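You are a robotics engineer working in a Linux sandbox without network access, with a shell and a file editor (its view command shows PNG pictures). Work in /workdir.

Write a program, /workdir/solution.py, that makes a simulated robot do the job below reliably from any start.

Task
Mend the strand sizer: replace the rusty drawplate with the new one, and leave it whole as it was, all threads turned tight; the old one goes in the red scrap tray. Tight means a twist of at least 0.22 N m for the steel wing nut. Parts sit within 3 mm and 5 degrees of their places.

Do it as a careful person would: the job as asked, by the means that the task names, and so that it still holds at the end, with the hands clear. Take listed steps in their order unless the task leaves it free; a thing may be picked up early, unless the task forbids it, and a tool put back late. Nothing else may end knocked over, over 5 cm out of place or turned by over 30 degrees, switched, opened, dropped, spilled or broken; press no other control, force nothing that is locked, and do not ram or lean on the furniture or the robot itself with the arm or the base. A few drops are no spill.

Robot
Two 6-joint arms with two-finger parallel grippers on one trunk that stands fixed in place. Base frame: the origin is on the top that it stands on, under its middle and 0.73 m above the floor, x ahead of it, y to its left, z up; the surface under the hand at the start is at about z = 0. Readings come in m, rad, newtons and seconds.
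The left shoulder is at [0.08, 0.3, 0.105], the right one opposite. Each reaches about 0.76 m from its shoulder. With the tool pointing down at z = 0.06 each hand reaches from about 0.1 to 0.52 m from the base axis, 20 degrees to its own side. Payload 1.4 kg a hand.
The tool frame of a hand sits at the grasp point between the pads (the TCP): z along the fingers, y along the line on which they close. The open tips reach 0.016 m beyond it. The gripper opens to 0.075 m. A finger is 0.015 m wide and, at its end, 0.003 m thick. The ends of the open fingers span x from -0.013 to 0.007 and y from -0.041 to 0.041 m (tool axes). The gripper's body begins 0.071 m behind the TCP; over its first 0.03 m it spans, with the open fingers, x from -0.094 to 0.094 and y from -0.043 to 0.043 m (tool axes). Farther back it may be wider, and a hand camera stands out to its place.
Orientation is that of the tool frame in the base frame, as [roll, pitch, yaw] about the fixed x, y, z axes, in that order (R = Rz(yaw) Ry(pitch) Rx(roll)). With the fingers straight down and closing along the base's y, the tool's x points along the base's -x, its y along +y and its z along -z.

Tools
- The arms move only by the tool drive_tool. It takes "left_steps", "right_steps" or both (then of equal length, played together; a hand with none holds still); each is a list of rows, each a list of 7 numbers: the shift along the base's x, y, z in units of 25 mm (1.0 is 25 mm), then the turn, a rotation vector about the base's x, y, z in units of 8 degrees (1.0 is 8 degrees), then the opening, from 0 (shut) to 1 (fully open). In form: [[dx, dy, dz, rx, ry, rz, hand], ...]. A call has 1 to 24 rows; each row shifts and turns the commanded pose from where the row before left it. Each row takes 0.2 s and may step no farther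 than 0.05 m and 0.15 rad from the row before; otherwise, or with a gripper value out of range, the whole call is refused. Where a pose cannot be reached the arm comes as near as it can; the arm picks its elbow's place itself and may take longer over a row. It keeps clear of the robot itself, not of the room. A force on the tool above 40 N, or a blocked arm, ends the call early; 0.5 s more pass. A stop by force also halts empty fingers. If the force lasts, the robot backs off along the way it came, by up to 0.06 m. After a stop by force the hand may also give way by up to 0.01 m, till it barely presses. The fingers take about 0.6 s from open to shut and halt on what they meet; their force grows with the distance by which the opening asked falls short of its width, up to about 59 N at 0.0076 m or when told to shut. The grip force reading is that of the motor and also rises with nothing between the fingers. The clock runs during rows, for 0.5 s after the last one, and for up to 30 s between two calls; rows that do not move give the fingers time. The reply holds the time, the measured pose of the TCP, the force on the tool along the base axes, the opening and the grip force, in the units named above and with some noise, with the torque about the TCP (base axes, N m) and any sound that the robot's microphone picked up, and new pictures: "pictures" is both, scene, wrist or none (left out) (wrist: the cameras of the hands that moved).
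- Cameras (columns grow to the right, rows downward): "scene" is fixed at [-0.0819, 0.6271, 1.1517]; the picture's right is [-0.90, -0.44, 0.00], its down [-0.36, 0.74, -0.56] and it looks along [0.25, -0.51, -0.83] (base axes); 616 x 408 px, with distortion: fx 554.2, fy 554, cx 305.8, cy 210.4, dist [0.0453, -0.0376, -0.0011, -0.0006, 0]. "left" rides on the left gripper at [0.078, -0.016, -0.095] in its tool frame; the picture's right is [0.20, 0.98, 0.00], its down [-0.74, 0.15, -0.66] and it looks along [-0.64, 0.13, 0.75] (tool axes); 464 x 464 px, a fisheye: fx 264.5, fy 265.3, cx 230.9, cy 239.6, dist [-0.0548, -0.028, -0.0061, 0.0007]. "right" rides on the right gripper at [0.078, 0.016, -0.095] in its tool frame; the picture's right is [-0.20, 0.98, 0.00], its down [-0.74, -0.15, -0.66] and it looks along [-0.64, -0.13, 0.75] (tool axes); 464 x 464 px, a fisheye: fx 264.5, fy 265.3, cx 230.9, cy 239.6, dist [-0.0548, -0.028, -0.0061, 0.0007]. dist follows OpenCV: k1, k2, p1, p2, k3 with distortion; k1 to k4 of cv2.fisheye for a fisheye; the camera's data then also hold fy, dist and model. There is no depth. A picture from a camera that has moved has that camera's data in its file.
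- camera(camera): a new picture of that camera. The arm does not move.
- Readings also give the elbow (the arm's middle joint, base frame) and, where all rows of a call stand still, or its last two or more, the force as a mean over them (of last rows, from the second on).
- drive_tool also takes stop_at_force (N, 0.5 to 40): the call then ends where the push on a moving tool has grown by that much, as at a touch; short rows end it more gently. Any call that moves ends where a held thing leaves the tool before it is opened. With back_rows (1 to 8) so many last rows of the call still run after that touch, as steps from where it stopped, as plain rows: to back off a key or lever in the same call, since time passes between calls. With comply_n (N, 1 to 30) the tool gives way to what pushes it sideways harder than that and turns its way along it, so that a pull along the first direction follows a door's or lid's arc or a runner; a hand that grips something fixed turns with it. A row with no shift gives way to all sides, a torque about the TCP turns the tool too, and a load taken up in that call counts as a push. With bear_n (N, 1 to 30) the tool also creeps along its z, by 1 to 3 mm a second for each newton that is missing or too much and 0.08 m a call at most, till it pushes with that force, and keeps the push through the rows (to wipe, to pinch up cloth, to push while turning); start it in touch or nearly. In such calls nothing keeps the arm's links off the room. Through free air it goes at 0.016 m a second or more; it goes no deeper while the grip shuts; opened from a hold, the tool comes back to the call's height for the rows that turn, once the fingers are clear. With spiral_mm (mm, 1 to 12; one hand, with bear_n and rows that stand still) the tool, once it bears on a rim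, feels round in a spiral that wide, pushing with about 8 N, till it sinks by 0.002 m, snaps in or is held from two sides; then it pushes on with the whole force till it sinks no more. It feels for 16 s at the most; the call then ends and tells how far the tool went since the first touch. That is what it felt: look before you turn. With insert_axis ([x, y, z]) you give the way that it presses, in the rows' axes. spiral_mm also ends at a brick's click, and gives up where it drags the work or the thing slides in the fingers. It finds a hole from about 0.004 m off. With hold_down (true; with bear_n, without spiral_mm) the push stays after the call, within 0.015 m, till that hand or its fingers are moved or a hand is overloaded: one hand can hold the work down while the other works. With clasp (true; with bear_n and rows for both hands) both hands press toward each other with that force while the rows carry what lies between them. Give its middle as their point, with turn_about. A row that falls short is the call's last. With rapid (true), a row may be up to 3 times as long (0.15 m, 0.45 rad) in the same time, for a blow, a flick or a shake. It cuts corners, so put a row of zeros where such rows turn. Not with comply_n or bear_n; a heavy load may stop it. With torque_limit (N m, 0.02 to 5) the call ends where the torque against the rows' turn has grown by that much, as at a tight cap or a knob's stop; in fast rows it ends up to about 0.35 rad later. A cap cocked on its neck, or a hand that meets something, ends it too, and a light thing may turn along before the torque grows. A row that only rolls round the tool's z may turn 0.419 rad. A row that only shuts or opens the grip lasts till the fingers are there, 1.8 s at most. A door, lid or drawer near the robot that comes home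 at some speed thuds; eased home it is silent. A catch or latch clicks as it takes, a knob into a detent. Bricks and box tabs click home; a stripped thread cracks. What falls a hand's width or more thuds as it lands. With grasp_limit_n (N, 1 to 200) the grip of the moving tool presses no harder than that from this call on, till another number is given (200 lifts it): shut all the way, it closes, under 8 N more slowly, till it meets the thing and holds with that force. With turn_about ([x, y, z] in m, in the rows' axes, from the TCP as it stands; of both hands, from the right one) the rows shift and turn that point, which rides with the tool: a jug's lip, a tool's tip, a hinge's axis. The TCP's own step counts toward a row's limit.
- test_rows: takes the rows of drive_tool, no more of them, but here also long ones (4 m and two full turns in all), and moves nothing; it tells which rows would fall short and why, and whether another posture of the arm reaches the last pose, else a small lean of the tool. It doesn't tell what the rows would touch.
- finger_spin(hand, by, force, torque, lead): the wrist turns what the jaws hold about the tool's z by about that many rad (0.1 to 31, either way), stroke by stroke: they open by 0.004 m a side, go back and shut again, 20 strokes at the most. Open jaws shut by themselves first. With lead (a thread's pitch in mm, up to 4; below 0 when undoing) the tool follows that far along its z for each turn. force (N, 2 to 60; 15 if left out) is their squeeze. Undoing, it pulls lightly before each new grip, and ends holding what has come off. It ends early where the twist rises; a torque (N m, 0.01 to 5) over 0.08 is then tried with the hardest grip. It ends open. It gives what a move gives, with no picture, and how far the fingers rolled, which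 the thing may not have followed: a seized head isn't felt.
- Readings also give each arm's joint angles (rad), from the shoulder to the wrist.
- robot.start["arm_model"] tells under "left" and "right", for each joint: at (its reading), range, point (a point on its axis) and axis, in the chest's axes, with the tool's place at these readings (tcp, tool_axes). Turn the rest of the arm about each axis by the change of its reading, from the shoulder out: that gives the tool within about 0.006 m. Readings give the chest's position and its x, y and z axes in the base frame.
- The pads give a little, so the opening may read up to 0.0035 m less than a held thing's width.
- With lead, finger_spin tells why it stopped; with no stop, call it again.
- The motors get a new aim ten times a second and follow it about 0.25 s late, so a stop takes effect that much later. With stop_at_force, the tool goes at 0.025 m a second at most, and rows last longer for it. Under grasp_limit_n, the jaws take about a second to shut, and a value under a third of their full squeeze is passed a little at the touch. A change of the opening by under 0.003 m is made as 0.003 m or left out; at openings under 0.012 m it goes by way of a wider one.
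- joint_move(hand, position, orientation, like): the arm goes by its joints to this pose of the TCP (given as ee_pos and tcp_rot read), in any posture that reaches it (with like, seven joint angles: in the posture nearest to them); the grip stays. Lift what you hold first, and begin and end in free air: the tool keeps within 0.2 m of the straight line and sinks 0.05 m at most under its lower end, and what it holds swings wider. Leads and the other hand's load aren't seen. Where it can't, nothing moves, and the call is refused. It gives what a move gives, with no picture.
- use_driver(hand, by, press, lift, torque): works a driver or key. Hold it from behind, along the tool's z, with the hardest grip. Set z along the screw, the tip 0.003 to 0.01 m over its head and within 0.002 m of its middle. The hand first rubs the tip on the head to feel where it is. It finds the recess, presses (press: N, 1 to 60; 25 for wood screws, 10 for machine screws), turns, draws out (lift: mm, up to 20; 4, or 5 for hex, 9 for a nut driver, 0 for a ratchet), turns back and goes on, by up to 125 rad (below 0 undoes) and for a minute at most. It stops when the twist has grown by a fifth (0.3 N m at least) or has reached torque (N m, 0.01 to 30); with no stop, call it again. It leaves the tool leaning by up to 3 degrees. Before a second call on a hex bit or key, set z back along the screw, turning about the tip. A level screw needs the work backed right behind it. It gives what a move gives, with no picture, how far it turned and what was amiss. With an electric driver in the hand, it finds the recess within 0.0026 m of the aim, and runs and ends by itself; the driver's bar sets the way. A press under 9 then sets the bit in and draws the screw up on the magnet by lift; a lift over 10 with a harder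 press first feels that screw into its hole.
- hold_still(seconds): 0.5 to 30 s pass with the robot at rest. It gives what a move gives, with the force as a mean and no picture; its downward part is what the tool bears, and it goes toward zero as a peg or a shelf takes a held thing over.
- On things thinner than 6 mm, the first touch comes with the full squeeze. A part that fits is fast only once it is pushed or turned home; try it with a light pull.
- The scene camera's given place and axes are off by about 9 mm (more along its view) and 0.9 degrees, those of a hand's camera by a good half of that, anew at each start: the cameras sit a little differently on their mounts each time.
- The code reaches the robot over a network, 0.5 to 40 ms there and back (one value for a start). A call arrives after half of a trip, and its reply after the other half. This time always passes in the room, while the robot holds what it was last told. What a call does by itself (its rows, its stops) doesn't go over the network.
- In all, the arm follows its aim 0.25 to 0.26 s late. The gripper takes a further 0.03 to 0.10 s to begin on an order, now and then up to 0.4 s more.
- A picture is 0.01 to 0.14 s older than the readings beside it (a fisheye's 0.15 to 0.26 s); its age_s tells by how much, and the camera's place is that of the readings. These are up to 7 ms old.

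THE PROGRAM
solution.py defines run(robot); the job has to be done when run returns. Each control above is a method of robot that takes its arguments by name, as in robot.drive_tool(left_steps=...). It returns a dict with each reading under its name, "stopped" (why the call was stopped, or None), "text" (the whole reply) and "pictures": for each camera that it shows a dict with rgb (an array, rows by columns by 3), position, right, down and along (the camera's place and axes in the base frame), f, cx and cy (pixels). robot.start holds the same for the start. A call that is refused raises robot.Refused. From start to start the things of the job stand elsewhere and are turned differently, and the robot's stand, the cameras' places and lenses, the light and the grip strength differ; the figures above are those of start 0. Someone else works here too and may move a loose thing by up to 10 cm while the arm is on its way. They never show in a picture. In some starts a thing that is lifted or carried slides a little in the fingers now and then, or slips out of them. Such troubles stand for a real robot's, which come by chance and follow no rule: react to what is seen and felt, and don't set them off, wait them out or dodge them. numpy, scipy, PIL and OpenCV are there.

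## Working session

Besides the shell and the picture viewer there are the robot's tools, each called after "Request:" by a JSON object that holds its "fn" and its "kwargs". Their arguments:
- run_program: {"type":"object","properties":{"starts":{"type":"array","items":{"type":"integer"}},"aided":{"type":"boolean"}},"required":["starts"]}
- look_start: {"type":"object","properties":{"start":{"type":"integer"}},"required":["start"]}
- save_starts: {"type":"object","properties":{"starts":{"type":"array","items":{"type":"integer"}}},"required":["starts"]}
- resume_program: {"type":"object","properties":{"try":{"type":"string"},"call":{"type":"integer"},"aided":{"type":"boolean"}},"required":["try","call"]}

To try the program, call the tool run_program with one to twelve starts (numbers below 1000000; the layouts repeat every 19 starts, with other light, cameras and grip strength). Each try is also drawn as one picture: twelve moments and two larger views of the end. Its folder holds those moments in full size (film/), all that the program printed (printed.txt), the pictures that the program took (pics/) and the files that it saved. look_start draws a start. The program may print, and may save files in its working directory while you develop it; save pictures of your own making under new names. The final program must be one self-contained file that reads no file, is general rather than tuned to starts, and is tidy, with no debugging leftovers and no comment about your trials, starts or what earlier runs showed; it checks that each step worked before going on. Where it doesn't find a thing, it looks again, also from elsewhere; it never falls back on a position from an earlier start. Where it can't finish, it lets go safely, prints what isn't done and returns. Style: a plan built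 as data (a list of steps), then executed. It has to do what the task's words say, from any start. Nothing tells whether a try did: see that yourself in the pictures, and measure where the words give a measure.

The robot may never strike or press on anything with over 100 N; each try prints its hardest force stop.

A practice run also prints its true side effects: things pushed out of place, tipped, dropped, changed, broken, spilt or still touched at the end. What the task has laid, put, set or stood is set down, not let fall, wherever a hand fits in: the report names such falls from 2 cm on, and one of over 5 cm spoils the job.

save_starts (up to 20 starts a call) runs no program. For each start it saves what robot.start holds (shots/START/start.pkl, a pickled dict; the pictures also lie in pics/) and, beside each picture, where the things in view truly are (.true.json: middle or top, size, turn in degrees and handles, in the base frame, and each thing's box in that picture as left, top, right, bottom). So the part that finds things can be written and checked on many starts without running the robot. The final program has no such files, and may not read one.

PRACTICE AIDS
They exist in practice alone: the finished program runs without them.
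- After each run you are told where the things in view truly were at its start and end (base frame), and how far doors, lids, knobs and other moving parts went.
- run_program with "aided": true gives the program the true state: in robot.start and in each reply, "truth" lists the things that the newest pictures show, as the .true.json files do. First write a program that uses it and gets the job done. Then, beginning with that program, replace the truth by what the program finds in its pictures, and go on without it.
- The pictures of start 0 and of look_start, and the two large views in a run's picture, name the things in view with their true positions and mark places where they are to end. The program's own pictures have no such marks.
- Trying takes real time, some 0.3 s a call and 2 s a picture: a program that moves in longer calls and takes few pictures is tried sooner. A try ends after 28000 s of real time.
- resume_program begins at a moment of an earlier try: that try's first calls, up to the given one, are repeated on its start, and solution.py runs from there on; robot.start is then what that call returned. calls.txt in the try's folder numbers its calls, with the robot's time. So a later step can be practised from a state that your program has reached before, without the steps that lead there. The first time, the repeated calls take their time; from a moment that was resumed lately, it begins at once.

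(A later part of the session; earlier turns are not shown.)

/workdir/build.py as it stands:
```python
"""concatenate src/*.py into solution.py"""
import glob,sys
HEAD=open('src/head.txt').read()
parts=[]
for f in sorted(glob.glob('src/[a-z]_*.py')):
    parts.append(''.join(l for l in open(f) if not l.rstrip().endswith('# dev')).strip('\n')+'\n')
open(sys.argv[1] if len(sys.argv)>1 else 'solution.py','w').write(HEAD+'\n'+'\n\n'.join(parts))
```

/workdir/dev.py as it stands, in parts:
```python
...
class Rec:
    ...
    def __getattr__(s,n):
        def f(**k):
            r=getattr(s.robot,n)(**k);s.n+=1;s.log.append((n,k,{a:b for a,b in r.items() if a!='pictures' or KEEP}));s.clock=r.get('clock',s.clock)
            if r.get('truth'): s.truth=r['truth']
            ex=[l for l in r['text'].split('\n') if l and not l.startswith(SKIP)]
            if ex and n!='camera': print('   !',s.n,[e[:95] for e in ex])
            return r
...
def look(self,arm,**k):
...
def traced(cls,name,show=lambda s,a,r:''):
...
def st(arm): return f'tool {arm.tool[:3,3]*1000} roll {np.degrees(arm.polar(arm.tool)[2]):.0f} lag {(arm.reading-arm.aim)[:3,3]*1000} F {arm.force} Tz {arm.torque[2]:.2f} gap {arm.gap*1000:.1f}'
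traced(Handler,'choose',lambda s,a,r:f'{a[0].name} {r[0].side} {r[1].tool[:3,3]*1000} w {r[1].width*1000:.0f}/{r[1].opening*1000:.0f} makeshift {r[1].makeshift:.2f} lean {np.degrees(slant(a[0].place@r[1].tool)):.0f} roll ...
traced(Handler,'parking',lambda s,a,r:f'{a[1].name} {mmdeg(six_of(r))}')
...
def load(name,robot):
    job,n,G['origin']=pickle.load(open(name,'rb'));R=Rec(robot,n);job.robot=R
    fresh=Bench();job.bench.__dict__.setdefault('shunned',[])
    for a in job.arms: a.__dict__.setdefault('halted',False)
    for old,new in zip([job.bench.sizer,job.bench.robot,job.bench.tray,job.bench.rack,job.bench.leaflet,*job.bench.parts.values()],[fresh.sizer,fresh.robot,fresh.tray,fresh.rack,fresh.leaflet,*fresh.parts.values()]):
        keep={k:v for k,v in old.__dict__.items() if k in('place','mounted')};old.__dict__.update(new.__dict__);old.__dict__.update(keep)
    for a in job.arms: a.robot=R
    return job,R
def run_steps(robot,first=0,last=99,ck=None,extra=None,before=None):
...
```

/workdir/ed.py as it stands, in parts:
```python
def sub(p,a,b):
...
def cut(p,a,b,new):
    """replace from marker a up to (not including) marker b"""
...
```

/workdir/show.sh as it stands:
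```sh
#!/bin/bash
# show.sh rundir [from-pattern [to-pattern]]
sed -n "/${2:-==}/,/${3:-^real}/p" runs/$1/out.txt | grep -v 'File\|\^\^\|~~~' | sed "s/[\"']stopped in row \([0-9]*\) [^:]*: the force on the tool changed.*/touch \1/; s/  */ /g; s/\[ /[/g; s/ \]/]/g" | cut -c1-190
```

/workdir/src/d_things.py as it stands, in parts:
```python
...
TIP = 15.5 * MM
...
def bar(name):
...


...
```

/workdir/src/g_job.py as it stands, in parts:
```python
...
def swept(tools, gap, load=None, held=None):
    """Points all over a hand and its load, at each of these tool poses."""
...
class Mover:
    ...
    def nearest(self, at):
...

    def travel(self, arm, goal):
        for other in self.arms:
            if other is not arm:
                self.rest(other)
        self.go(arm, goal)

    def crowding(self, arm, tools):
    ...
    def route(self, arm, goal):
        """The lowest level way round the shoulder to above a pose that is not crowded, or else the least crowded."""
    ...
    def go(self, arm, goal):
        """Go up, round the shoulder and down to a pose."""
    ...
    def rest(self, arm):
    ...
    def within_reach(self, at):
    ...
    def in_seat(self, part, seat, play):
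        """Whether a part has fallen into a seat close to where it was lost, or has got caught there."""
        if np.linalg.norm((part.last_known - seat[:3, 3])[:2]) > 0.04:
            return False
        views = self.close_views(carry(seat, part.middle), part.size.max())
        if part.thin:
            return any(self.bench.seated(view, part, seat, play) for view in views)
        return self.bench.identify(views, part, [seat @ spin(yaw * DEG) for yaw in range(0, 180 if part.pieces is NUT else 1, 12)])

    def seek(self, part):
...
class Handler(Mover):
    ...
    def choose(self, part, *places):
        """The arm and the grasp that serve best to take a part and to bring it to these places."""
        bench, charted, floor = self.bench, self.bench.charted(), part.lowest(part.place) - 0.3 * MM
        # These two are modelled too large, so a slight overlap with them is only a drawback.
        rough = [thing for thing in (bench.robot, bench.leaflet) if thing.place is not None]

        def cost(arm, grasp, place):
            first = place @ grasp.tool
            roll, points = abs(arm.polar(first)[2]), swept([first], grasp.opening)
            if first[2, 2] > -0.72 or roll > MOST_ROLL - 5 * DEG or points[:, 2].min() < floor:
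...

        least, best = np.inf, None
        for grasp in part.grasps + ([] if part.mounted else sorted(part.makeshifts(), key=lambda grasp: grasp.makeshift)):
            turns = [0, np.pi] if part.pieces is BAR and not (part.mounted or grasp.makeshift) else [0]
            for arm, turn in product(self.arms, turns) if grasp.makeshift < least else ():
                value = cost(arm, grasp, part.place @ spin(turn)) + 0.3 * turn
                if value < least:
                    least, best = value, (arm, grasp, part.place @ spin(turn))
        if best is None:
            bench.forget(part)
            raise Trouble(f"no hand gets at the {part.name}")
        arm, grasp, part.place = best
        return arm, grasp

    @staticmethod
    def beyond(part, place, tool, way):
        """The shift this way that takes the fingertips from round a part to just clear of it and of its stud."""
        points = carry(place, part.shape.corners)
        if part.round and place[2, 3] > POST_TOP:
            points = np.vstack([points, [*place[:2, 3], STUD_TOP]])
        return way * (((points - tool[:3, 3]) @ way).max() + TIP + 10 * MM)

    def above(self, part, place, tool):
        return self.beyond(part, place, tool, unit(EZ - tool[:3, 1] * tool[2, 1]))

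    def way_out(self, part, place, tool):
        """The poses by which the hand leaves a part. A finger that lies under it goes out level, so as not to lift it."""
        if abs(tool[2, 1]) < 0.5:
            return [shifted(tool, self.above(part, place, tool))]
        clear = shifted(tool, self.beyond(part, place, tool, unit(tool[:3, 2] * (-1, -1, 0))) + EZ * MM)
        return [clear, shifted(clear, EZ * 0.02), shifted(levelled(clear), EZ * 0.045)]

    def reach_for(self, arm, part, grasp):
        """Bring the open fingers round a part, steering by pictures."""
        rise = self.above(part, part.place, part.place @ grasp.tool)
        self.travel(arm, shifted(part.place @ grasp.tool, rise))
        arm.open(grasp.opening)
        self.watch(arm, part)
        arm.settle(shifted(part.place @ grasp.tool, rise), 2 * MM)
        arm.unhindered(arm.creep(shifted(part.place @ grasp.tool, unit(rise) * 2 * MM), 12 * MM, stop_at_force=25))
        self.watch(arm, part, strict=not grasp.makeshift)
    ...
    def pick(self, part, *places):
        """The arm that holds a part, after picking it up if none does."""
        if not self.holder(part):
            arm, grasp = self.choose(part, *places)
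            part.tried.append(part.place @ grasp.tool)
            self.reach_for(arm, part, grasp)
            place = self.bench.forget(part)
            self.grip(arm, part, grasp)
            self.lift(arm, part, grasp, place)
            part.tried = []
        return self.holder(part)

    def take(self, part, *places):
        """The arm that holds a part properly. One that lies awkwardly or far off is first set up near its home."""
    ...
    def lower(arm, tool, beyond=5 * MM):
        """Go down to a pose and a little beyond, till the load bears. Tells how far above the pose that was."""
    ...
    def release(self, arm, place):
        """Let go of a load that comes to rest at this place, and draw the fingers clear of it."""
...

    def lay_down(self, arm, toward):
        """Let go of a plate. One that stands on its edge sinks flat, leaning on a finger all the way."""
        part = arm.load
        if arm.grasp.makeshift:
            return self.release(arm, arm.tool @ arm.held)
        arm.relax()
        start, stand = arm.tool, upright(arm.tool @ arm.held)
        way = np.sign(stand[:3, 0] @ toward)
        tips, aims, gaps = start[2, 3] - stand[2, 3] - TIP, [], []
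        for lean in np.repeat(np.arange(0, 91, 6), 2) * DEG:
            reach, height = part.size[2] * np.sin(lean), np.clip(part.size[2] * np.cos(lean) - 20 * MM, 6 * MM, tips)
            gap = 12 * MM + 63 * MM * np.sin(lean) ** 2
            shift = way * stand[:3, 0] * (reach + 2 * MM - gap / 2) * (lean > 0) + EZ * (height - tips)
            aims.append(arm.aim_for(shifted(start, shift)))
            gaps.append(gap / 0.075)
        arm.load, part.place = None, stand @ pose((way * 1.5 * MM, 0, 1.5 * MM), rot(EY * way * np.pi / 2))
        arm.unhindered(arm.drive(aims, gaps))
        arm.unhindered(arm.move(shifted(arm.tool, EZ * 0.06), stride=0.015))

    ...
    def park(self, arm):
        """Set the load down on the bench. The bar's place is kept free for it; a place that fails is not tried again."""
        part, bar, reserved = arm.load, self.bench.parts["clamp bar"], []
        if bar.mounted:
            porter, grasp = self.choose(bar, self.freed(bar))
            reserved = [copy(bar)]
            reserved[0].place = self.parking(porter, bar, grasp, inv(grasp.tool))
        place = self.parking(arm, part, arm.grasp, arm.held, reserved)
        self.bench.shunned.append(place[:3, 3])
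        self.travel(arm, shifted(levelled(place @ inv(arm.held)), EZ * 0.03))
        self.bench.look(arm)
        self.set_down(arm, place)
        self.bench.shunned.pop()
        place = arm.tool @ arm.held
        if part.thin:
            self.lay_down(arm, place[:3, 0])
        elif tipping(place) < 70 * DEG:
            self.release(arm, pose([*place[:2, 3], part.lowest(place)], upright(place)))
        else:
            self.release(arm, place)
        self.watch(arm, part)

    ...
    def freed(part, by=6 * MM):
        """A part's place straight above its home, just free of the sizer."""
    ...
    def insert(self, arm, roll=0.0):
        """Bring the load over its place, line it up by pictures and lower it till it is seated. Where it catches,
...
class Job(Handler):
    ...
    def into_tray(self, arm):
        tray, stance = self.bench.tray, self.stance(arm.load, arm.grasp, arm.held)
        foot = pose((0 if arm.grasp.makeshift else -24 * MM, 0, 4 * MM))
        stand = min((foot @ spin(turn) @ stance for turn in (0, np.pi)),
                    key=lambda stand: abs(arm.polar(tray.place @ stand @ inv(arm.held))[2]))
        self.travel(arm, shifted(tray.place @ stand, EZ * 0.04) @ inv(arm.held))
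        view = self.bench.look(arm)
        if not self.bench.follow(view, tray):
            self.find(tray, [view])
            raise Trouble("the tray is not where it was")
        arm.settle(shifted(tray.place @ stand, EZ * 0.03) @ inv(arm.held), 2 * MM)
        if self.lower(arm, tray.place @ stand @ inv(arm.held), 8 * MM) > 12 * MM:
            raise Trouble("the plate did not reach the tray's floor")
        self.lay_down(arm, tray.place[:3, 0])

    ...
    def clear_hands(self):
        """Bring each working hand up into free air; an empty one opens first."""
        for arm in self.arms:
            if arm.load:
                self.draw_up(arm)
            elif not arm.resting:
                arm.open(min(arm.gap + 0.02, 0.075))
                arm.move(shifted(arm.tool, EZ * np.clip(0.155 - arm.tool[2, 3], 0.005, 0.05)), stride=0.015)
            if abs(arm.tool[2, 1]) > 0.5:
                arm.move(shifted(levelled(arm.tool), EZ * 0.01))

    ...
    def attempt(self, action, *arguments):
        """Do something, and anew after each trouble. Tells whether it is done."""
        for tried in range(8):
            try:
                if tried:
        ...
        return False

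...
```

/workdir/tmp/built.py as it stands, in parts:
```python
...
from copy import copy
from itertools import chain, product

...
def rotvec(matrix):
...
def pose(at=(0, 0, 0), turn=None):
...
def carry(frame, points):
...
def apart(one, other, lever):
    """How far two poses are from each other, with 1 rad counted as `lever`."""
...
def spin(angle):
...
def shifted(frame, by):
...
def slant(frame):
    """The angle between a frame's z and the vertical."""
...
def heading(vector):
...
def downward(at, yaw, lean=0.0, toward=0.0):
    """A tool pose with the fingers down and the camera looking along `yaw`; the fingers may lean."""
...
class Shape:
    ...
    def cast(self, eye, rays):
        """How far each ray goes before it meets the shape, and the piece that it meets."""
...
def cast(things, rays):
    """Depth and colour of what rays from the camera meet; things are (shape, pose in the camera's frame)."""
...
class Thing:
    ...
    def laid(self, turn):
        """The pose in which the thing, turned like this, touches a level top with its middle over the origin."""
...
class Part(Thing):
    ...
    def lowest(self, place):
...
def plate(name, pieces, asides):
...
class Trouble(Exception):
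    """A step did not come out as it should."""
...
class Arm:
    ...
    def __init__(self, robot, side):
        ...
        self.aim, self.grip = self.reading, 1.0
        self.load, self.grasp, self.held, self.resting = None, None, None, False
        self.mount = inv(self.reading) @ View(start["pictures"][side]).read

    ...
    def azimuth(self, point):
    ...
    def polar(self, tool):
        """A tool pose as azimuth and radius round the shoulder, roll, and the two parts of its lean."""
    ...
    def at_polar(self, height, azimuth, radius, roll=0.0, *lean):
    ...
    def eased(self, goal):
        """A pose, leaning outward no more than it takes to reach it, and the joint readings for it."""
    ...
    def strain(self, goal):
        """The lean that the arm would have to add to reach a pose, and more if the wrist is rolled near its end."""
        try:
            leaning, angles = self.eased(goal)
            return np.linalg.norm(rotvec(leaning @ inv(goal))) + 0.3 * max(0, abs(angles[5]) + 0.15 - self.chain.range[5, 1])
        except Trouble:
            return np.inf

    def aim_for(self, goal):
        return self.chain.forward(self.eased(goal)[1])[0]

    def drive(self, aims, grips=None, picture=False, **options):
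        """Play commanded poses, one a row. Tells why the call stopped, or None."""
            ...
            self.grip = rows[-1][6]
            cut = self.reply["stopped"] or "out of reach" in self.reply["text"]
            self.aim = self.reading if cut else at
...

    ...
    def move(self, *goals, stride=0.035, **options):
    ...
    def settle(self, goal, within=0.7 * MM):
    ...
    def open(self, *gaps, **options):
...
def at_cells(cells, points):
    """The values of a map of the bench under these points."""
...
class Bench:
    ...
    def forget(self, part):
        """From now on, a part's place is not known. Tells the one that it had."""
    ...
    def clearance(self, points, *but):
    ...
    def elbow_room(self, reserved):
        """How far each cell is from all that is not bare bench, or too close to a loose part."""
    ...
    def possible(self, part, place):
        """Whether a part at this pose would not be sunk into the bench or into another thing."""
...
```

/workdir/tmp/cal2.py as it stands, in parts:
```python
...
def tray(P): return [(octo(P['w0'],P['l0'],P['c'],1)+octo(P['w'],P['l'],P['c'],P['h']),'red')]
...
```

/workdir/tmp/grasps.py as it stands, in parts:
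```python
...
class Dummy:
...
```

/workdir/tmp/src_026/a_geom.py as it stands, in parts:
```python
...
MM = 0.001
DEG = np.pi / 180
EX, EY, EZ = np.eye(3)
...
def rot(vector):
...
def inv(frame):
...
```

```bash
cd /workdir && python3 build.py && python3 -c "import ast;ast.parse(open('solution.py').read())" && ./show.sh 030_start140 "== 7" | grep -n "choose\|Trouble\|!\|identify\|LET\|go #" | head -50; echo; ./show.sh 030_start165 "== 7" | grep -n "choose\|Trouble\|!\|identify\|LET" | head -60
```

```text
2: choose #249 t=435.0 new plate right [0. 0. 50.] w 3/24 makeshift 0.00 lean 0 roll 104
3: go #251 t=443.1 tool [14.66 423.81 164.82] roll 0 lag [1.9 0.8 -0.2] F [-1.4 0.08 -0.3] Tz -0.01 gap 75.1
4: go #253 t=447.8 tool [1.11 -252.2 88.14] roll 104 lag [1.5 -1.4 1.2] F [-1.19 -0.52 -0.6] Tz -0.00 gap 55.1
19:LET GO new plate row 6
20: ! 265 ['heard: thud']
21:Trouble: the new plate has slipped out of the fingers
22: go #269 t=470.6 tool [34.64 -118.72 161.23] roll -55 lag [0.5 -2.3 1.2] F [-0.4 0.29 1.1] Tz 0.03 gap 20.0
25: go #272 t=474.4 tool [34.86 -97.34 160.29] roll 0 lag [0.3 -1.1 0.4] F [0.9 0.21 0.5] Tz -0.05 gap 74.5
27: go #274 t=477.1 tool [18.89 -87.69 159.81] roll 57 lag [1. -2.4 -0.2] F [0.2 0. -0.3] Tz -0.06 gap 74.5
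32: go #277 t=484.5 tool [-76.19 -39.27 117.03] roll -55 lag [0.2 -1.9 0.3] F [0.08 1. 0.9] Tz 0.01 gap 74.5
34: go #279 t=487.1 tool [-87.85 -23.55 117.18] roll 0 lag [0.3 -2.5 0.4] F [-0.08 -1.2 -1.3] Tz 0.01 gap 74.5
36: go #281 t=489.7 tool [-107.17 -23.34 117.84] roll 56 lag [1. -0.8 0.9] F [0.08 1.4 0.8] Tz -0.05 gap 74.5
41: identify #282 t=489.7 new plate near [-101.04 -29.07 17.] False merit 0.00 None
42: go #283 t=510.4 tool [-63.79 -106.13 120.4] roll -52 lag [0.7 -2.4 0.4] F [0.89 0.41 0.7] Tz -0.02 gap 74.5
44: go #286 t=514.6 tool [-69.91 -86.83 190.03] roll 0 lag [0.7 -2.1 -0.] F [-1.28 -1.02 -1.5] Tz -0.03 gap 74.5
46: go #289 t=518.8 tool [-89.89 -81.97 99.6] roll 54 lag [0.3 -1.4 -0.5] F [-0.2 -0.1 -0.5] Tz 0.02 gap 74.5
52: identify #290 t=518.8 new plate near [-72.37 -136.22 0.] True merit 1.64 [-108.11 -121.59 0.41] tilt 89
53: choose #290 t=518.8 new plate right [-14. -38.07 27.5] w 55/75 makeshift 2.90 lean 1 roll -107
54: ! 294 ['right hand out of reach, approached as far as the arm can: row 1 (row 1: the arm would meet the']
55:Trouble: the right arm was stopped: out of reach
56:Trouble: the right arm does not reach a pose
57:Trouble: the right arm does not reach a pose
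58:Trouble: the right arm does not reach a pose
59:Trouble: the right arm does not reach a pose
60:Trouble: the right arm does not reach a pose
61:Trouble: the right arm does not reach a pose
63:Trouble: the right arm does not reach a pose
64:Trouble: the right arm does not reach a pose
65:Trouble: the right arm does not reach a pose
66:Trouble: the right arm does not reach a pose
67:Trouble: the right arm does not reach a pose
68:Trouble: the right arm does not reach a pose
69:Trouble: the right arm does not reach a pose
70:Trouble: the right arm does not reach a pose

2: choose #256 t=441.8 new plate right [0. 0. 50.] w 3/24 makeshift 0.00 lean 0 roll 119
17:LET GO new plate row 6
18: ! 271 ['heard: thud']
19:Trouble: the new plate has slipped out of the fingers
40: identify #290 t=497.0 new plate near [-7.95 -2.44 22.] True merit 1.58 [-8.19 -31.2 25.48] tilt 89
41: choose #290 t=497.0 new plate right [14.91 -42.23 27.5] w 55/75 makeshift 3.50 lean 15 roll 143
42: ! 293 ['right hand out of reach, approached as far as the arm can: row 3 (row 3: the arm would meet the']
43:Trouble: the right arm was stopped: out of reach
44: choose #295 t=523.2 new plate right [14.91 -42.23 27.5] w 55/75 makeshift 3.50 lean 15 roll 143
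45: ! 298 ['right hand out of reach, approached as far as the arm can: row 2 (row 2: the arm would meet the']
46:Trouble: the right arm was stopped: out of reach
47: choose #300 t=530.5 new plate left [12.5 -38.18 27.5] w 55/75 makeshift 2.45 lean 1 roll -88
49: ! 307 ['left hand out of reach, approached as far as the arm can: row 4 (row 4: the arm would meet the ']
50:Trouble: the left arm was stopped: out of reach
51: choose #309 t=552.2 new plate right [14.91 -42.23 27.5] w 55/75 makeshift 3.50 lean 15 roll 143
53: ! 316 ['right hand out of reach, approached as far as the arm can: row 2 (row 2: the arm would meet the']
54:Trouble: the right arm was stopped: out of reach
55: choose #318 t=573.9 new plate left [12.5 -38.18 27.5] w 55/75 makeshift 2.45 lean 1 roll -88
57: ! 325 ['left hand out of reach, approached as far as the arm can: row 4 (row 4: the arm would meet the ']
58:Trouble: the left arm was stopped: out of reach
59: choose #327 t=595.3 new plate right [14.91 -42.23 27.5] w 55/75 makeshift 3.50 lean 15 roll 143
61: ! 334 ['right hand out of reach, approached as far as the arm can: row 3 (row 3: the arm would meet the']
62:Trouble: the right arm was stopped: out of reach
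63: choose #336 t=617.4 new plate right [13.31 -45.94 27.5] w 55/75 makeshift 3.65 lean 30 roll -38
85: ! 356 [touch 2
87:Trouble: something is in the way of the new plate
95: ! 362 [touch 3
101:Trouble: the new plate is not where it was
121: identify #382 t=698.0 new plate near [109.77 -384.5 0.] True merit 1.42 [111.52 -410.58 1.73] tilt 91
```

```bash
cd /workdir && for s in 134 135 163; do echo "#### $s"; ./show.sh 030_start$s "== 7" | grep -n "choose\|Trouble\|!\|identify\|LET" | head -24; done; echo "### 146"; ./show.sh 030_start146 "== 5" | grep -n "choose\|Trouble\|!\|identify\|LET\|==" | head -24
```

```text
#### 134
2: choose #251 t=455.7 new plate right [0. 0. 50.] w 3/24 makeshift 0.00 lean 0 roll 88
18:LET GO new plate row 8
19:Trouble: the new plate has slipped out of the fingers
40: identify #284 t=510.6 new plate near [63.29 -58. 0.] True merit 1.05 [39.93 -50.81 27.85] tilt 117
41:Trouble: no hand gets at the new plate
61: identify #301 t=553.7 new plate near [62.62 -59.54 0.] True merit 1.11 [39.48 -50.94 26.96] tilt 116
62:Trouble: no hand gets at the new plate
82: identify #318 t=598.6 new plate near [61.04 -59.04 0.] True merit 1.08 [39.62 -50.69 27.59] tilt 117
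83:Trouble: no hand gets at the new plate
103: identify #335 t=640.9 new plate near [61.6 -60.82 0.] True merit 1.05 [40.99 -51.35 27.08] tilt 119
104: choose #335 t=640.9 new plate right [-15.49 38.5 27.5] w 55/64 makeshift 4.43 lean 29 roll 46
112:Trouble: the fingers did not close on the new plate
133: identify #366 t=690.8 new plate near [59.98 -66.17 0.] True merit 1.05 [38.52 -54.08 27.49] tilt 117
134:Trouble: no hand gets at the new plate
154: identify #383 t=732.8 new plate near [59.32 -63.96 0.] True merit 1.02 [38.61 -53.96 27.44] tilt 117
155:Trouble: no hand gets at the new plate
175: identify #400 t=771.1 new plate near [60.5 -66.24 0.] True merit 1.01 [38.76 -53.87 28.1] tilt 117
176:Trouble: no hand gets at the new plate
#### 135
2: choose #255 t=444.3 new plate right [0. 0. 50.] w 3/24 makeshift 0.00 lean 10 roll 64
18:LET GO new plate row 5
19: ! 271 ['heard: thud']
20:Trouble: the new plate has slipped out of the fingers
41: identify #288 t=498.0 new plate near [-25.66 -218.55 0.] True merit 1.52 [-61.49 -220.35 3.69] tilt 67
42:Trouble: no hand gets at the new plate
62: identify #304 t=542.7 new plate near [-25.04 -220.31 0.] True merit 1.54 [-61.57 -220.04 2.83] tilt 67
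63:Trouble: no hand gets at the new plate
83: identify #320 t=590.7 new plate near [-25.1 -219.4 0.] True merit 1.54 [-61.48 -219.84 2.92] tilt 67
84:Trouble: no hand gets at the new plate
104: identify #336 t=642.0 new plate near [-25.92 -218.34 0.] True merit 1.54 [-61.56 -220.38 3.27] tilt 67
105:Trouble: no hand gets at the new plate
125: identify #352 t=687.6 new plate near [-25.52 -219.3 0.] True merit 1.55 [-61.83 -220.36 3.45] tilt 67
126:Trouble: no hand gets at the new plate
146: identify #368 t=734.5 new plate near [-25.38 -217.91 0.] True merit 1.52 [-61.8 -218.43 -0.5] tilt 66
147:Trouble: no hand gets at the new plate
167: identify #384 t=776.8 new plate near [-25.38 -220.54 0.] True merit 1.54 [-61.85 -220.56 3.66] tilt 68
168:Trouble: no hand gets at the new plate
#### 163
2: choose #255 t=514.2 new plate right [0. 0. 50.] w 3/24 makeshift 0.00 lean 0 roll 130
18:LET GO new plate row 10
19:Trouble: the new plate has slipped out of the fingers
87: identify #332 t=660.3 new plate near [115.67 -142.08 0.] True merit 1.16 [99.25 -139.92 20.6] tilt 109
88:Trouble: no hand gets at the new plate
107: identify #350 t=704.8 new plate near [109.13 -117.77 0.] False merit 0.00 None
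188:Trouble: the new plate is nowhere to be seen
208: identify #440 t=872.0 new plate near [114.61 -130.75 0.] True merit 1.10 [100.45 -140.49 18.88] tilt 105
209:Trouble: no hand gets at the new plate
229: identify #458 t=913.8 new plate near [107.48 -122.62 0.] True merit 1.14 [100.2 -140.28 20.47] tilt 110
230:Trouble: no hand gets at the new plate
250: identify #475 t=952.3 new plate near [112.92 -128.8 0.] True merit 1.14 [99.89 -140.46 21.16] tilt 110
251:Trouble: no hand gets at the new plate
340: identify #550 t=1094.5 new plate near [66.99 311.83 0.] False merit 0.00 None
341:Trouble: the new plate is nowhere to be seen
409: identify #612 t=1202.9 new plate near [120.08 -143.78 0.] True merit 1.24 [100.54 -140.15 13.64] tilt 102
410:Trouble: no hand gets at the new plate
### 146
1:== 5 take_off clamp bar call 200 t=356.2 real 946
2: choose #200 t=356.2 clamp bar right [0. 0. 19.5] w 34/55 makeshift 0.00 lean 0 roll 46
14:LET GO clamp bar row 4
15: ! 213 ['heard: thud']
16:Trouble: the clamp bar has slipped out of the fingers
36: identify #234 t=407.9 clamp bar near [-66.84 57.52 0.] True merit 1.69 [-68.62 58.59 -0.49] tilt 0
37:== 6 scrap rusty plate call 234 t=407.9 real 1078
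38: choose #234 t=407.9 rusty plate right [0. -15. 50.] w 3/24 makeshift 0.00 lean 0 roll 49
61: ! 255 [touch 5
66:== 7 put_on new plate call 260 t=459.5 real 1200
67: choose #260 t=459.5 new plate right [0. 0. 50.] w 3/24 makeshift 0.00 lean 0 roll 118
96: ! 288 [touch 5
101:== 8 put_on clamp bar call 292 t=507.6 real 1344
102:Trouble: no hand gets at the clamp bar
121: identify #311 t=537.5 clamp bar near [-66.74 57.55 0.] True merit 1.69 [-68.3 58.56 -1.14] tilt 0
122:Trouble: no hand gets at the clamp bar
141: identify #329 t=584.1 clamp bar near [-66.66 57.34 0.] True merit 1.70 [-68.46 58.44 -0.87] tilt 0
142:Trouble: no hand gets at the clamp bar
161: identify #347 t=631.6 clamp bar near [-66.68 57.55 0.] True merit 1.70 [-68.25 58.5 -1.11] tilt 0
162:Trouble: no hand gets at the clamp bar
181: identify #365 t=676.0 clamp bar near [-66.71 57.58 0.] True merit 1.71 [-68.35 58.54 -0.99] tilt 0
182:Trouble: no hand gets at the clamp bar
201: identify #383 t=720.3 clamp bar near [-66.67 57.58 0.] True merit 1.69 [-68.45 58.55 -1.] tilt 0
202:Trouble: no hand gets at the clamp bar
```

```bash
cd /workdir && cat > tmp/q.py <<'E'
import pickle,sys,numpy as np
np.set_printoptions(precision=3,suppress=True,linewidth=200)
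for s in (140,165):
    log=pickle.load(open(f'runs/030_start{s}/log.pkl','rb'))
    for i,(n,k,r) in enumerate(log):
        if 'out of reach' in r.get('text',''):
            side='left' if 'left_steps' in k else 'right'
            print(s,i,side,[l for l in r['text'].split('\n') if 'out of reach' in l][0][40:400]);print('    ',np.array(r[side+'_ee_pos']),np.array(r[side+'_tcp_rot']),np.array(r[side+'_joint angles']))
print({k:v for k,v in log[0][2]['arm_model']['right'].items()})
E
python3 tmp/q.py; grep -c "out of reach" runs/02[4-9]*/out.txt | grep -v ":0"
```

```text
140 294 right ar as the arm can: row 1 (row 1: the arm would meet the robot's body; short by 0.025 m and 0.017 rad)
     [ 0.16  -0.247  0.118] [ 3.121 -0.025  1.698] [ 0.044 -0.681  0.     2.306  1.497  1.545  1.487]
165 293 right ar as the arm can: row 3 (row 3: the arm would meet the robot's body; short by 0.029 m and 0.0 rad)
     [ 0.174 -0.151  0.117] [-2.99  -0.424  0.246] [ 1.417 -0.822  0.     2.496  1.15   1.892 -2.054]
165 298 right ar as the arm can: row 2 (row 2: the arm would meet the robot's body; short by 0.004 m and 0.0 rad)
     [ 0.167 -0.153  0.125] [-2.991 -0.422  0.255] [ 1.477 -0.824  0.     2.464  1.203  1.906 -2.004]
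165 307 left r as the arm can: row 4 (row 4: the arm would meet the other arm; short by 0.01 m and 0.017 rad)
     [ 0.154 -0.166  0.058] [3.101 0.019 0.251] [ 1.459  0.848  0.     0.888  1.363  1.559 -1.429]
165 316 right ar as the arm can: row 2 (row 2: the arm would meet the robot's body; short by 0.005 m and 0.0 rad)
     [ 0.171 -0.154  0.123] [-2.99  -0.419  0.245] [ 1.438 -0.831  0.     2.47   1.194  1.895 -2.032]
165 325 left r as the arm can: row 4 (row 4: the arm would meet the other arm; short by 0.009 m and 0.017 rad)
     [ 0.157 -0.163  0.055] [3.105 0.016 0.253] [ 1.454  0.84   0.     0.913  1.351  1.56  -1.435]
165 334 right ar as the arm can: row 3 (row 3: the arm would meet the robot's body; short by 0.03 m and 0.0 rad)
     [ 0.171 -0.15   0.117] [-2.995 -0.414  0.25 ] [ 1.429 -0.813  0.     2.489  1.159  1.887 -2.042]
{'at': [0.00454, 0.43459, 0.0, 1.27043, 1.43414, 1.56818, 0.00611], 'range': [[-2.58309, 3.01942], [-1.53589, 2.05949], [0.0, 0.0], [0.03491, 3.05433], [-1.53589, 1.53589], [0.03491, 3.10669], [-2.05949, 2.05949]], 'point': [[0.06, -0.3, -0.0409], [0.08, -0.2999, 0.0], [0.08, -0.2999, 0.0], [0.1911, -0.2994, 0.2395], [0.442, -0.2983, 0.2662], [0.4817, -0.2981, 0.1923], [0.4422, -0.2982, 0.1569]], 'axis': [[0.0, 0.0, 1.0], [-0.0045, 1.0, 0.0], [0.0, 0.0, 0.0], [-0.0045, 1.0, 0.0], [-0.0045, 1.0, 0.0], [-1.0, -0.0045, -0.0024], [0.0024, 0.0026, -1.0]], 'slides': [False, False, False, False, False, False, False], 'tcp': [0.3986, -0.2978, 0.0258], 'tool_axes': [[-1.0, 0.0017, -0.0024], [0.0017, 1.0, 0.0027], [0.0024, 0.0026, -1.0]]}
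runs/024_start89/out.txt:2
runs/024_start90/out.txt:10
runs/024_start99/out.txt:8
runs/025_start106/out.txt:4
runs/025_start108/out.txt:2
```

```bash
cd /workdir && cp -r src tmp/src_030 && cat > tmp/q.py <<'E'
import sys;sys.path.insert(0,'/workdir/tmp')
from grasps import *
job,R=dev.load('runs/030_start140/end.pkl',Dummy())
a=job.arms[1];print(a.polar(a.tool),a.tool[:3,3],a.angles)
for r in (.10,.11,.12,.13,.14,.15,.17):
    print(r,[round(float(np.degrees(a.strain(a.at_polar(z,.49,r,-1.8)))),1) for z in (.02,.05,.08,.1,.12,.14,.155,.17,.19)])
E
export OMP_NUM_THREADS=1 OPENBLAS_NUM_THREADS=1; timeout 100 python3 tmp/q.py
```

```text
[ 0.47  0.11 -1.85  0.02 -0.05] [-0.07 -0.16  0.12] [ 0.05 -0.68  2.31  1.5   1.54  1.49]
0.1 [0.0, 0.0, 0.0, 0.0, 7.3, inf, inf, inf, inf]
0.11 [0.0, 0.0, 0.0, 0.0, 2.0, 13.9, inf, inf, inf]
0.12 [0.0, 0.0, 0.0, 0.0, 0.0, 8.3, 15.8, inf, inf]
0.13 [0.0, 0.0, 0.0, 0.0, 0.0, 4.7, 11.2, 17.6, inf]
0.14 [0.0, 0.0, 0.0, 0.0, 0.0, 2.0, 8.0, 13.7, 21.1]
0.15 [0.0, 0.0, 0.0, 0.0, 0.0, 0.0, 5.5, 10.9, 17.7]
0.17 [0.0, 0.0, 0.0, 0.0, 0.0, 0.0, 1.9, 6.8, 13.0]
```

```bash
cd /workdir && cat > tmp/e.py <<'E'
import sys;sys.path.insert(0,'/workdir')
from ed import *
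# ---- vetting
sub('e','''        self.load, self.grasp, self.held, self.resting = None, None, None, False
''','''        self.load, self.grasp, self.held, self.resting, self.barred = None, None, None, False, []
''')
sub('e','''        try:
            leaning, angles = self.eased(goal)
            return np.linalg.norm(rotvec(leaning @ inv(goal))) + 0.3 * max(0, abs(angles[5]) + 0.15 - self.chain.range[5, 1])
        except Trouble:
            return np.inf
''','''        if not any(apart(goal, barred, 0.05) < 0.02 for barred in self.barred):
            with suppress(Trouble):
                leaning, angles = self.eased(goal)
                return np.linalg.norm(rotvec(leaning @ inv(goal))) + 0.3 * max(0, abs(angles[5]) + 0.15 - self.chain.range[5, 1])
        return np.inf
''')
cut('e','''    def drive(self, aims''','''            cut = self.reply''','''    def rows(self, aims, grips):
        """The rows that lead through commanded poses, and the pose at which they end."""
        rows, at = [], self.aim
        for aim, grip in zip(aims, grips):
            step = np.r_[aim[:3, 3] - at[:3, 3], rotvec(aim @ inv(at))].round(4)  # the robot takes no finer steps
            at = pose(at[:3, 3] + step[:3], rot(step[3:]) @ at[:3, :3])
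            rows.append([*(step[:3] / 0.025), *(step[3:] / (8 * DEG)), float(grip)])
        return {self.side + "_steps": rows}, at

    def admits(self, goals):
        """Whether the arm can pass through these poses without meeting the robot."""
        rows = self.rows([self.aim_for(goal) for goal in goals], repeat(self.grip))[0]
        return "fall short" not in self.robot.test_rows(**rows)["text"]

    def drive(self, aims, grips=None, **options):
        """Play commanded poses, one a row. Tells why the call stopped, or None."""
        grips = grips or [self.grip] * len(aims)
        for first in range(0, len(aims), 24):
            rows, at = self.rows(aims[first:first + 24], grips[first:])
            self.take(self.robot.drive_tool(**rows, **options))
            self.grip = grips[:first + 24][-1]
''')
sub('a','from itertools import chain, product','from itertools import chain, product, repeat')
sub('g','''    def travel(self, arm, goal):
        for other in self.arms:
            if other is not arm:
                self.rest(other)
        self.go(arm, goal)
''','''    def make_way(self, arm):
        for other in self.arms:
            if other is not arm:
                self.rest(other)

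    def travel(self, arm, goal):
        self.make_way(arm)
        self.go(arm, goal)

    def gets_to(self, arm, tool):
        """Whether a hand can come down to a pose without meeting the robot. If not, the pose is barred for good."""
        self.make_way(arm)
        path = self.route(arm, shifted(tool, EZ * 0.03))[0]
        if path and arm.admits([*path[::-1 - len(path) // 20][::-1], tool]):
            return True
        arm.barred.append(tool)
        return False
''')
sub('g','''        """The arm and the grasp that serve best to take a part and to bring it to these places."""''',
'''        """The arm and the grasp that serve best to take a part and to bring it to these places, or None."""''')
sub('g','''        if best is None:
            bench.forget(part)
            raise Trouble(f"no hand gets at the {part.name}")
        arm, grasp, part.place = best
        return arm, grasp
''','''        if best is None:
            return None
        arm, grasp, part.place = best
        return (arm, grasp) if part.mounted or self.gets_to(arm, part.place @ grasp.tool) else self.choose(part, *places)

    def open_ways(self, part, place):
        """The shifts that bring a part onto open bench, the best first."""
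        room, points = self.bench.elbow_room([]), carry(place, part.points)
        ways = [carry(spin(yaw * DEG), EX * far) for far in (0.04, 0.08, 0.13) for yaw in range(0, 360, 30)]
        ways = [way for way in ways if self.within_reach(points.mean(0) + 1.5 * way)
                and all(self.bench.possible(part, shifted(place, share * way)) for share in (0.25, 0.5, 0.75, 1))]
        return sorted(ways, key=lambda way: 0.05 * np.linalg.norm(way) - at_cells(room, points + way).clip(0, 0.025).mean())

    def drag(self, part):
        """Press the shut fingertips on a part that lies too close to something, and draw it out onto open bench."""
        place = self.bench.forget(part)
        arm = self.nearest(part.last_known)
        for way, aside, lean, roll in product(self.open_ways(part, place)[:3], (0, -0.3, 0.3), (0, 20, 35), (0, -50, 50, -100, 100)):
            spot = part.middle + EY * aside * part.size[1] + place[2, :3] * 0.1
            spot = carry(place, spot - place[2, :3] * min(part.shape.cast(spot, -place[2:3, :3])[0][0], 0.1))
            tool = downward(spot, arm.azimuth(spot) + roll * DEG, lean * DEG, heading(-way)) @ pose(EZ * -TIP)
            tools = [shifted(tool, by) for by in (EZ * 0.03, EZ * 3 * MM, EZ * 3 * MM + way / 2, EZ * 3 * MM + way)]
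            if self.bench.clearance(swept(tools, 0)) > 3 * MM and max(map(arm.strain, tools)) < DEG and self.gets_to(arm, tool):
                self.travel(arm, tools[0])
                arm.open(0)
                self.bench.look(arm)
                arm.settle(tools[0], 2 * MM)
                self.lower(arm, tool)
                arm.move(arm.tool, shifted(arm.tool, way), stride=5 * MM, bear_n=6, stop_at_force=20)
                part.last_known = part.last_known + way / 2
                return
''')
sub('g','''            arm, grasp = self.choose(part, *places)
            part.tried.append''','''            if (choice := self.choose(part, *places)) is None:
                self.drag(part)
                raise Trouble(f"no hand gets at the {part.name}")
            arm, grasp = choice
            part.tried.append''')
sub('g','''        if bar.mounted:
            porter, grasp = self.choose(bar, self.freed(bar))
            reserved''','''        if bar.mounted and (choice := self.choose(bar, self.freed(bar))):
            porter, grasp = choice
            reserved''')
# ---- flat plate
sub('g','''    def lay_down(self, arm, toward):
        """Let go of a plate. One that stands on its edge sinks flat, leaning on a finger all the way."""
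        part = arm.load
        if arm.grasp.makeshift:
            return self.release(arm, arm.tool @ arm.held)
''','''    def lay_down(self, arm, toward, floor=0.0):
        """Let go of a plate. One that stands on its edge sinks flat, leaning on a finger all the way."""
        part = arm.load
        if arm.grasp.makeshift:
            return self.release(arm, shifted(arm.tool @ arm.held, EZ * (floor - part.lowest(arm.tool @ arm.held))))
''')
sub('g','''        self.lay_down(arm, tray.place[:3, 0])''','''        self.lay_down(arm, tray.place[:3, 0], foot[2, 3])''')
sub('g','''        if part.thin:
            return part.laid(rot(EY * np.sign(tool[0, 2]) * np.pi / 2)) if grasp.makeshift else pose()
''','''        if part.thin:
            flat = part.laid(rot(EY * np.sign(tool[0, 2]) * np.pi / 2))
            return shifted(flat, EZ * max(0, -carry(flat @ tool, hand)[:, 2].min())) if grasp.makeshift else pose()
''')
sub('g','for tried in range(8):','for tried in range(12):')
sub('g','''                arm.move(shifted(arm.tool, EZ * np.clip(0.155 - arm.tool[2, 3], 0.005, 0.05)), stride=0.015)
''','''                height, (azimuth, radius, *turn) = arm.tool[2, 3], arm.polar(arm.tool)
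                height += np.clip(0.155 - height, 0.005, 0.05)
                arm.move(arm.at_polar(height, azimuth, max(radius, min(height, 0.15)), *turn), stride=0.015)
''')
E
python3 tmp/e.py && grep -n "picture=" src/*.py; grep -n "chain(" src/*.py; 
python3 - <<'E'
import re
s=open('/workdir/dev.py').read()
s=s.replace("""traced(Handler,'choose',lambda s,a,r:f'{a[0].name}""","""traced(Mover,'gets_to',lambda s,a,r:f'{a[0].side} {r} {a[1][:3,3]*1000} roll {np.degrees(a[0].polar(a[1])[2]):.0f} lean {np.degrees(slant(a[1])):.0f}')
traced(Handler,'open_ways',lambda s,a,r:f'{[(w[:2]*1000).round().tolist() for w in r[:4]]}')
traced(Handler,'drag',lambda s,a,r:' '.join(st(x) for x in s.arms if not x.resting))
traced(Handler,'choose',lambda s,a,r:r and f'{a[0].name}""")
s=s.replace("a.__dict__.setdefault('halted',False)","a.__dict__.setdefault('barred',[])")
s=s.replace("if ex and n!='camera'","if ex and n!='camera' and 'every row is in reach' not in r['text']")
open('/workdir/dev.py','w').write(s)
E
cat > tmp/q.py <<'E'
import sys;sys.path.insert(0,'/workdir/tmp')
from grasps import *
class D(Dummy):
    def test_rows(s,**k): return {'text':'every row is in reach'}
for s,name,P in ((134,'new plate',None),(135,'new plate',None),(163,'new plate',None),(146,'clamp bar',None)):
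    job,R=dev.load(f'runs/030_start{s}/end.pkl',D());part=job.bench.parts[name]
    import glob
    for f in sorted(glob.glob(f'runs/030_start{s}/views/*.pkl'))[::-1]:
        v=pickle.load(open(f,'rb'))
        if name in v['places'] and f!='' and abs(v['places'][name][1,3]+.25)>.01: P=v['places'][name];break
    print(s,f,None if P is None else P[:3,3],part.place is None)
E
timeout 100 python3 tmp/q.py; grep -h "identify" runs/030_start134/out.txt | head -1
```

```text
134 runs/030_start134/views/0342.pkl [ 0.04 -0.05  0.03] True
135 runs/030_start135/views/0008.pkl None True
163 runs/030_start163/views/0008.pkl None True
146 runs/030_start146/views/0292.pkl [-0.07  0.06 -0.  ] True
  identify #284 t=510.6 new plate near [ 63.29 -58.     0.  ] True merit 1.05 [ 39.93 -50.81  27.85] tilt 117
```

```bash
cd /workdir && python3 - <<'E'
import sys;sys.path.insert(0,'/workdir')
from ed import *
sub('g','''                self.lower(arm, tool)
                arm.move(arm.tool, shifted(arm.tool, way), stride=5 * MM, bear_n=6, stop_at_force=20)
                part.last_known = part.last_known + way / 2
                return
''','''                if self.lower(arm, tool, 8 * MM) > -6 * MM:
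                    arm.move(arm.tool, shifted(arm.tool, way), stride=5 * MM, bear_n=6)
                    part.last_known = part.last_known + way / 2
                return
''')
E
for s in 134 135 163 140 165; do echo "### $s"; grep -A3 -B3 "LET GO new plate" runs/030_start$s/out.txt | cut -c1-150; done; sed -n 262,272p runs/030_start134/calls.txt | cut -c1-200; cat runs/031_start146/calls.txt | sed -n 290,300p | cut -c1-160
```

```text
### 134
       felt (181, []) held [-0.37  0.42 49.  ] change [0. 0. 0. 0. 0. 0.] at [  -0.72 -247.96   31.16    0.26    0.33   -0.22]
       truth [('drawplate', 1, -250, 59, -91.0, 0)]
  lift #264 t=476.5 tool [  -0.4  -248.52   80.17] roll 87 lag [ 0.2 -0.1 -1. ] F [-0.6 -0.4 -1.4] Tz -0.01 gap 2.0
LET GO new plate row 8
Trouble: the new plate has slipped out of the fingers
  go #270 t=489.6 tool [ 18.78 -68.43 160.35] roll -56 lag [ 0.2 -0.3  0.4] F [1.4 0.9 1. ] Tz -0.01 gap 20.1
  look 272 right tool [ 18.89 -68.64 160.02] located True jump [ 0.49  0.11  0.45  0.15 -0.1  -0.26]
### 135
       felt (131, []) held [ 8.31  0.22 48.5 ] change [0. 0. 0. 0. 0. 0.] at [  -2.   -248.52   30.07    0.07    0.71    0.13]
       truth [('drawplate', 0, -249, 58, -90.0, 0)]
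  lift #269 t=464.1 tool [  -1.52 -248.81   79.28] roll 63 lag [-0.4 -1.3 -1.5] F [ 0.5 -0.3 -2. ] Tz -0.02 gap 2.0
LET GO new plate row 5
   ! 271 ['heard: thud']
Trouble: the new plate has slipped out of the fingers
  go #275 t=476.5 tool [  25.   -134.13  163.42] roll -57 lag [0.9 2.  3.4] F [0.  0.1 1. ] Tz 0.02 gap 20.0
### 163
       felt (156, []) held [-2.04 -0.11 49.66] change [0. 0. 0. 0. 0. 0.] at [  -1.99 -249.93   31.87   -0.15    0.26    0.78]
       truth [('drawplate', -1, -250, 58, -90.0, 1)]
  lift #269 t=538.7 tool [  -2.01 -251.85   81.54] roll 131 lag [ 1.3 -0.8 -1.2] F [-0.09  1.2  -2.7 ] Tz -0.01 gap 2.0
LET GO new plate row 10
Trouble: the new plate has slipped out of the fingers
  go #276 t=559.7 tool [  54.31 -148.97  160.59] roll -54 lag [0.3 0.2 0.7] F [0.3 0.1 1.4] Tz -0.01 gap 20.0
  look 278 right tool [  54.3  -148.64  160.93] located True jump [-0.1   1.08  0.79  0.32 -0.12 -0.13]
### 140
       felt (194, []) held [ 0.17 -0.4  50.38] change [0. 0. 0. 0. 0. 0.] at [   0.09 -248.71   32.61   -0.03    0.3     0.4 ]
       truth [('drawplate', 0, -250, 60, -90.0, 0)]
  lift #263 t=456.8 tool [  -0.03 -248.53   83.  ] roll 103 lag [-0.4 -1.4 -0.1] F [-0.  -0.  -2.3] Tz 0.05 gap 1.9
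LET GO new plate row 6
   ! 265 ['heard: thud']
Trouble: the new plate has slipped out of the fingers
  go #269 t=470.6 tool [  34.64 -118.72  161.23] roll -55 lag [ 0.5 -2.3  1.2] F [-0.4   0.29  1.1 ] Tz 0.03 gap 20.0
### 165
       felt (137, []) held [-0.9   0.36 50.15] change [0. 0. 0. 0. 0. 0.] at [  -1.42 -250.18   33.5    -0.02    0.73    0.3 ]
       truth [('drawplate', -1, -250, 60, -90.0, 0)]
  lift #269 t=462.8 tool [  -0.93 -251.15   83.65] roll 119 lag [-0.1 -1.  -0.2] F [ 0.4  0.1 -1.7] Tz 0.02 gap 1.9
LET GO new plate row 6
   ! 271 ['heard: thud']
Trouble: the new plate has slipped out of the fingers
  go #275 t=476.4 tool [  33.81 -111.41  160.22] roll -54 lag [ 1.1 -1.   0.2] F [0.5 0.2 0. ] Tz 0.00 gap 20.0
262 473.6 s camera
263 476.5 s drive_tool
264 476.5 s camera
265 479.0 s drive_tool
266 482.9 s drive_tool
267 483.8 s drive_tool
268 484.6 s drive_tool
269 488.8 s drive_tool
270 489.6 s drive_tool
271 490.7 s drive_tool
272 490.7 s camera
290 506.5 s drive_tool
291 507.6 s drive_tool
292 507.7 s camera
293 508.7 s drive_tool
294 512.8 s drive_tool
295 512.9 s test_rows
296 512.9 s test_rows
297 512.9 s test_rows
298 516.3 s drive_tool
299 517.4 s drive_tool
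300 518.3 s drive_tool
```

```bash
cd /workdir && cat > solution.py <<'E'
import sys,os; sys.path.insert(0,'/workdir'); sys.path.insert(0,'/workdir/tmp')
import dev
def run(robot):
    dev.run_steps(robot,8,9,ck='030_start146')
E
```

```text
(no output)
```

Request:
{"fn": "resume_program", "kwargs": {"try": "030_start146", "call": 292, "aided": true}}

```text
start 146: the program ran to its end; ended at 646 s after 87 calls; force stops 0; side effects: none; picture: runs/032_start146/film.png
truly, at the start (base frame, m): new drawplate middle [0.23, -0.39, 0.034], turned -90.0 degrees; green clamp bar middle [0.23, -0.14, 0.088], turned -90.0 degrees; brass collar middle [0.23, -0.066, 0.103], turned -90.0 degrees; brass collar middle [0.23, -0.214, 0.103], turned -90.0 degrees; steel wing nut middle [0.23, -0.066, 0.122], turned -90.0 degrees; steel wing nut middle [0.23, -0.214, 0.122], turned -90.0 degrees; rusty drawplate middle [0.23, -0.14, 0.052], turned -90.0 degrees; sizer scrap top [0.25, 0.12, 0.004], turned -90.0 degrees; leaflet middle [0.497, -0.22, 0.133], turned -79.0 degrees; red scrap tray middle [0.25, 0.12, 0.015], turned -90.0 degrees; narrow key stave middle [0.335, 0.62, 0.073], turned 180.0 degrees
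truly, at the end (base frame, m): new drawplate middle [0.23, -0.14, 0.052], turned -90.0 degrees; green clamp bar middle [0.23, -0.141, 0.088], turned -90.0 degrees; brass collar middle [0.309, -0.32, 0.007], turned 180.0 degrees; brass collar middle [0.309, -0.409, 0.007], turned 150.0 degrees; steel wing nut middle [0.142, 0.088, 0.012], turned -27.0 degrees; steel wing nut middle [0.33, -0.221, 0.012], turned 90.0 degrees; rusty drawplate middle [0.229, 0.119, 0.005], turned -94.0 degrees; sizer scrap top [0.25, 0.12, 0.004], turned -90.0 degrees; red scrap tray middle [0.25, 0.12, 0.015], turned -90.0 degrees; leaflet middle [0.497, -0.22, 0.133], turned -79.0 degrees; narrow key stave middle [0.335, 0.62, 0.073], turned 180.0 degrees; narrow key stave middle [0.335, 0.715, 0.073], turned 180.0 degrees
```

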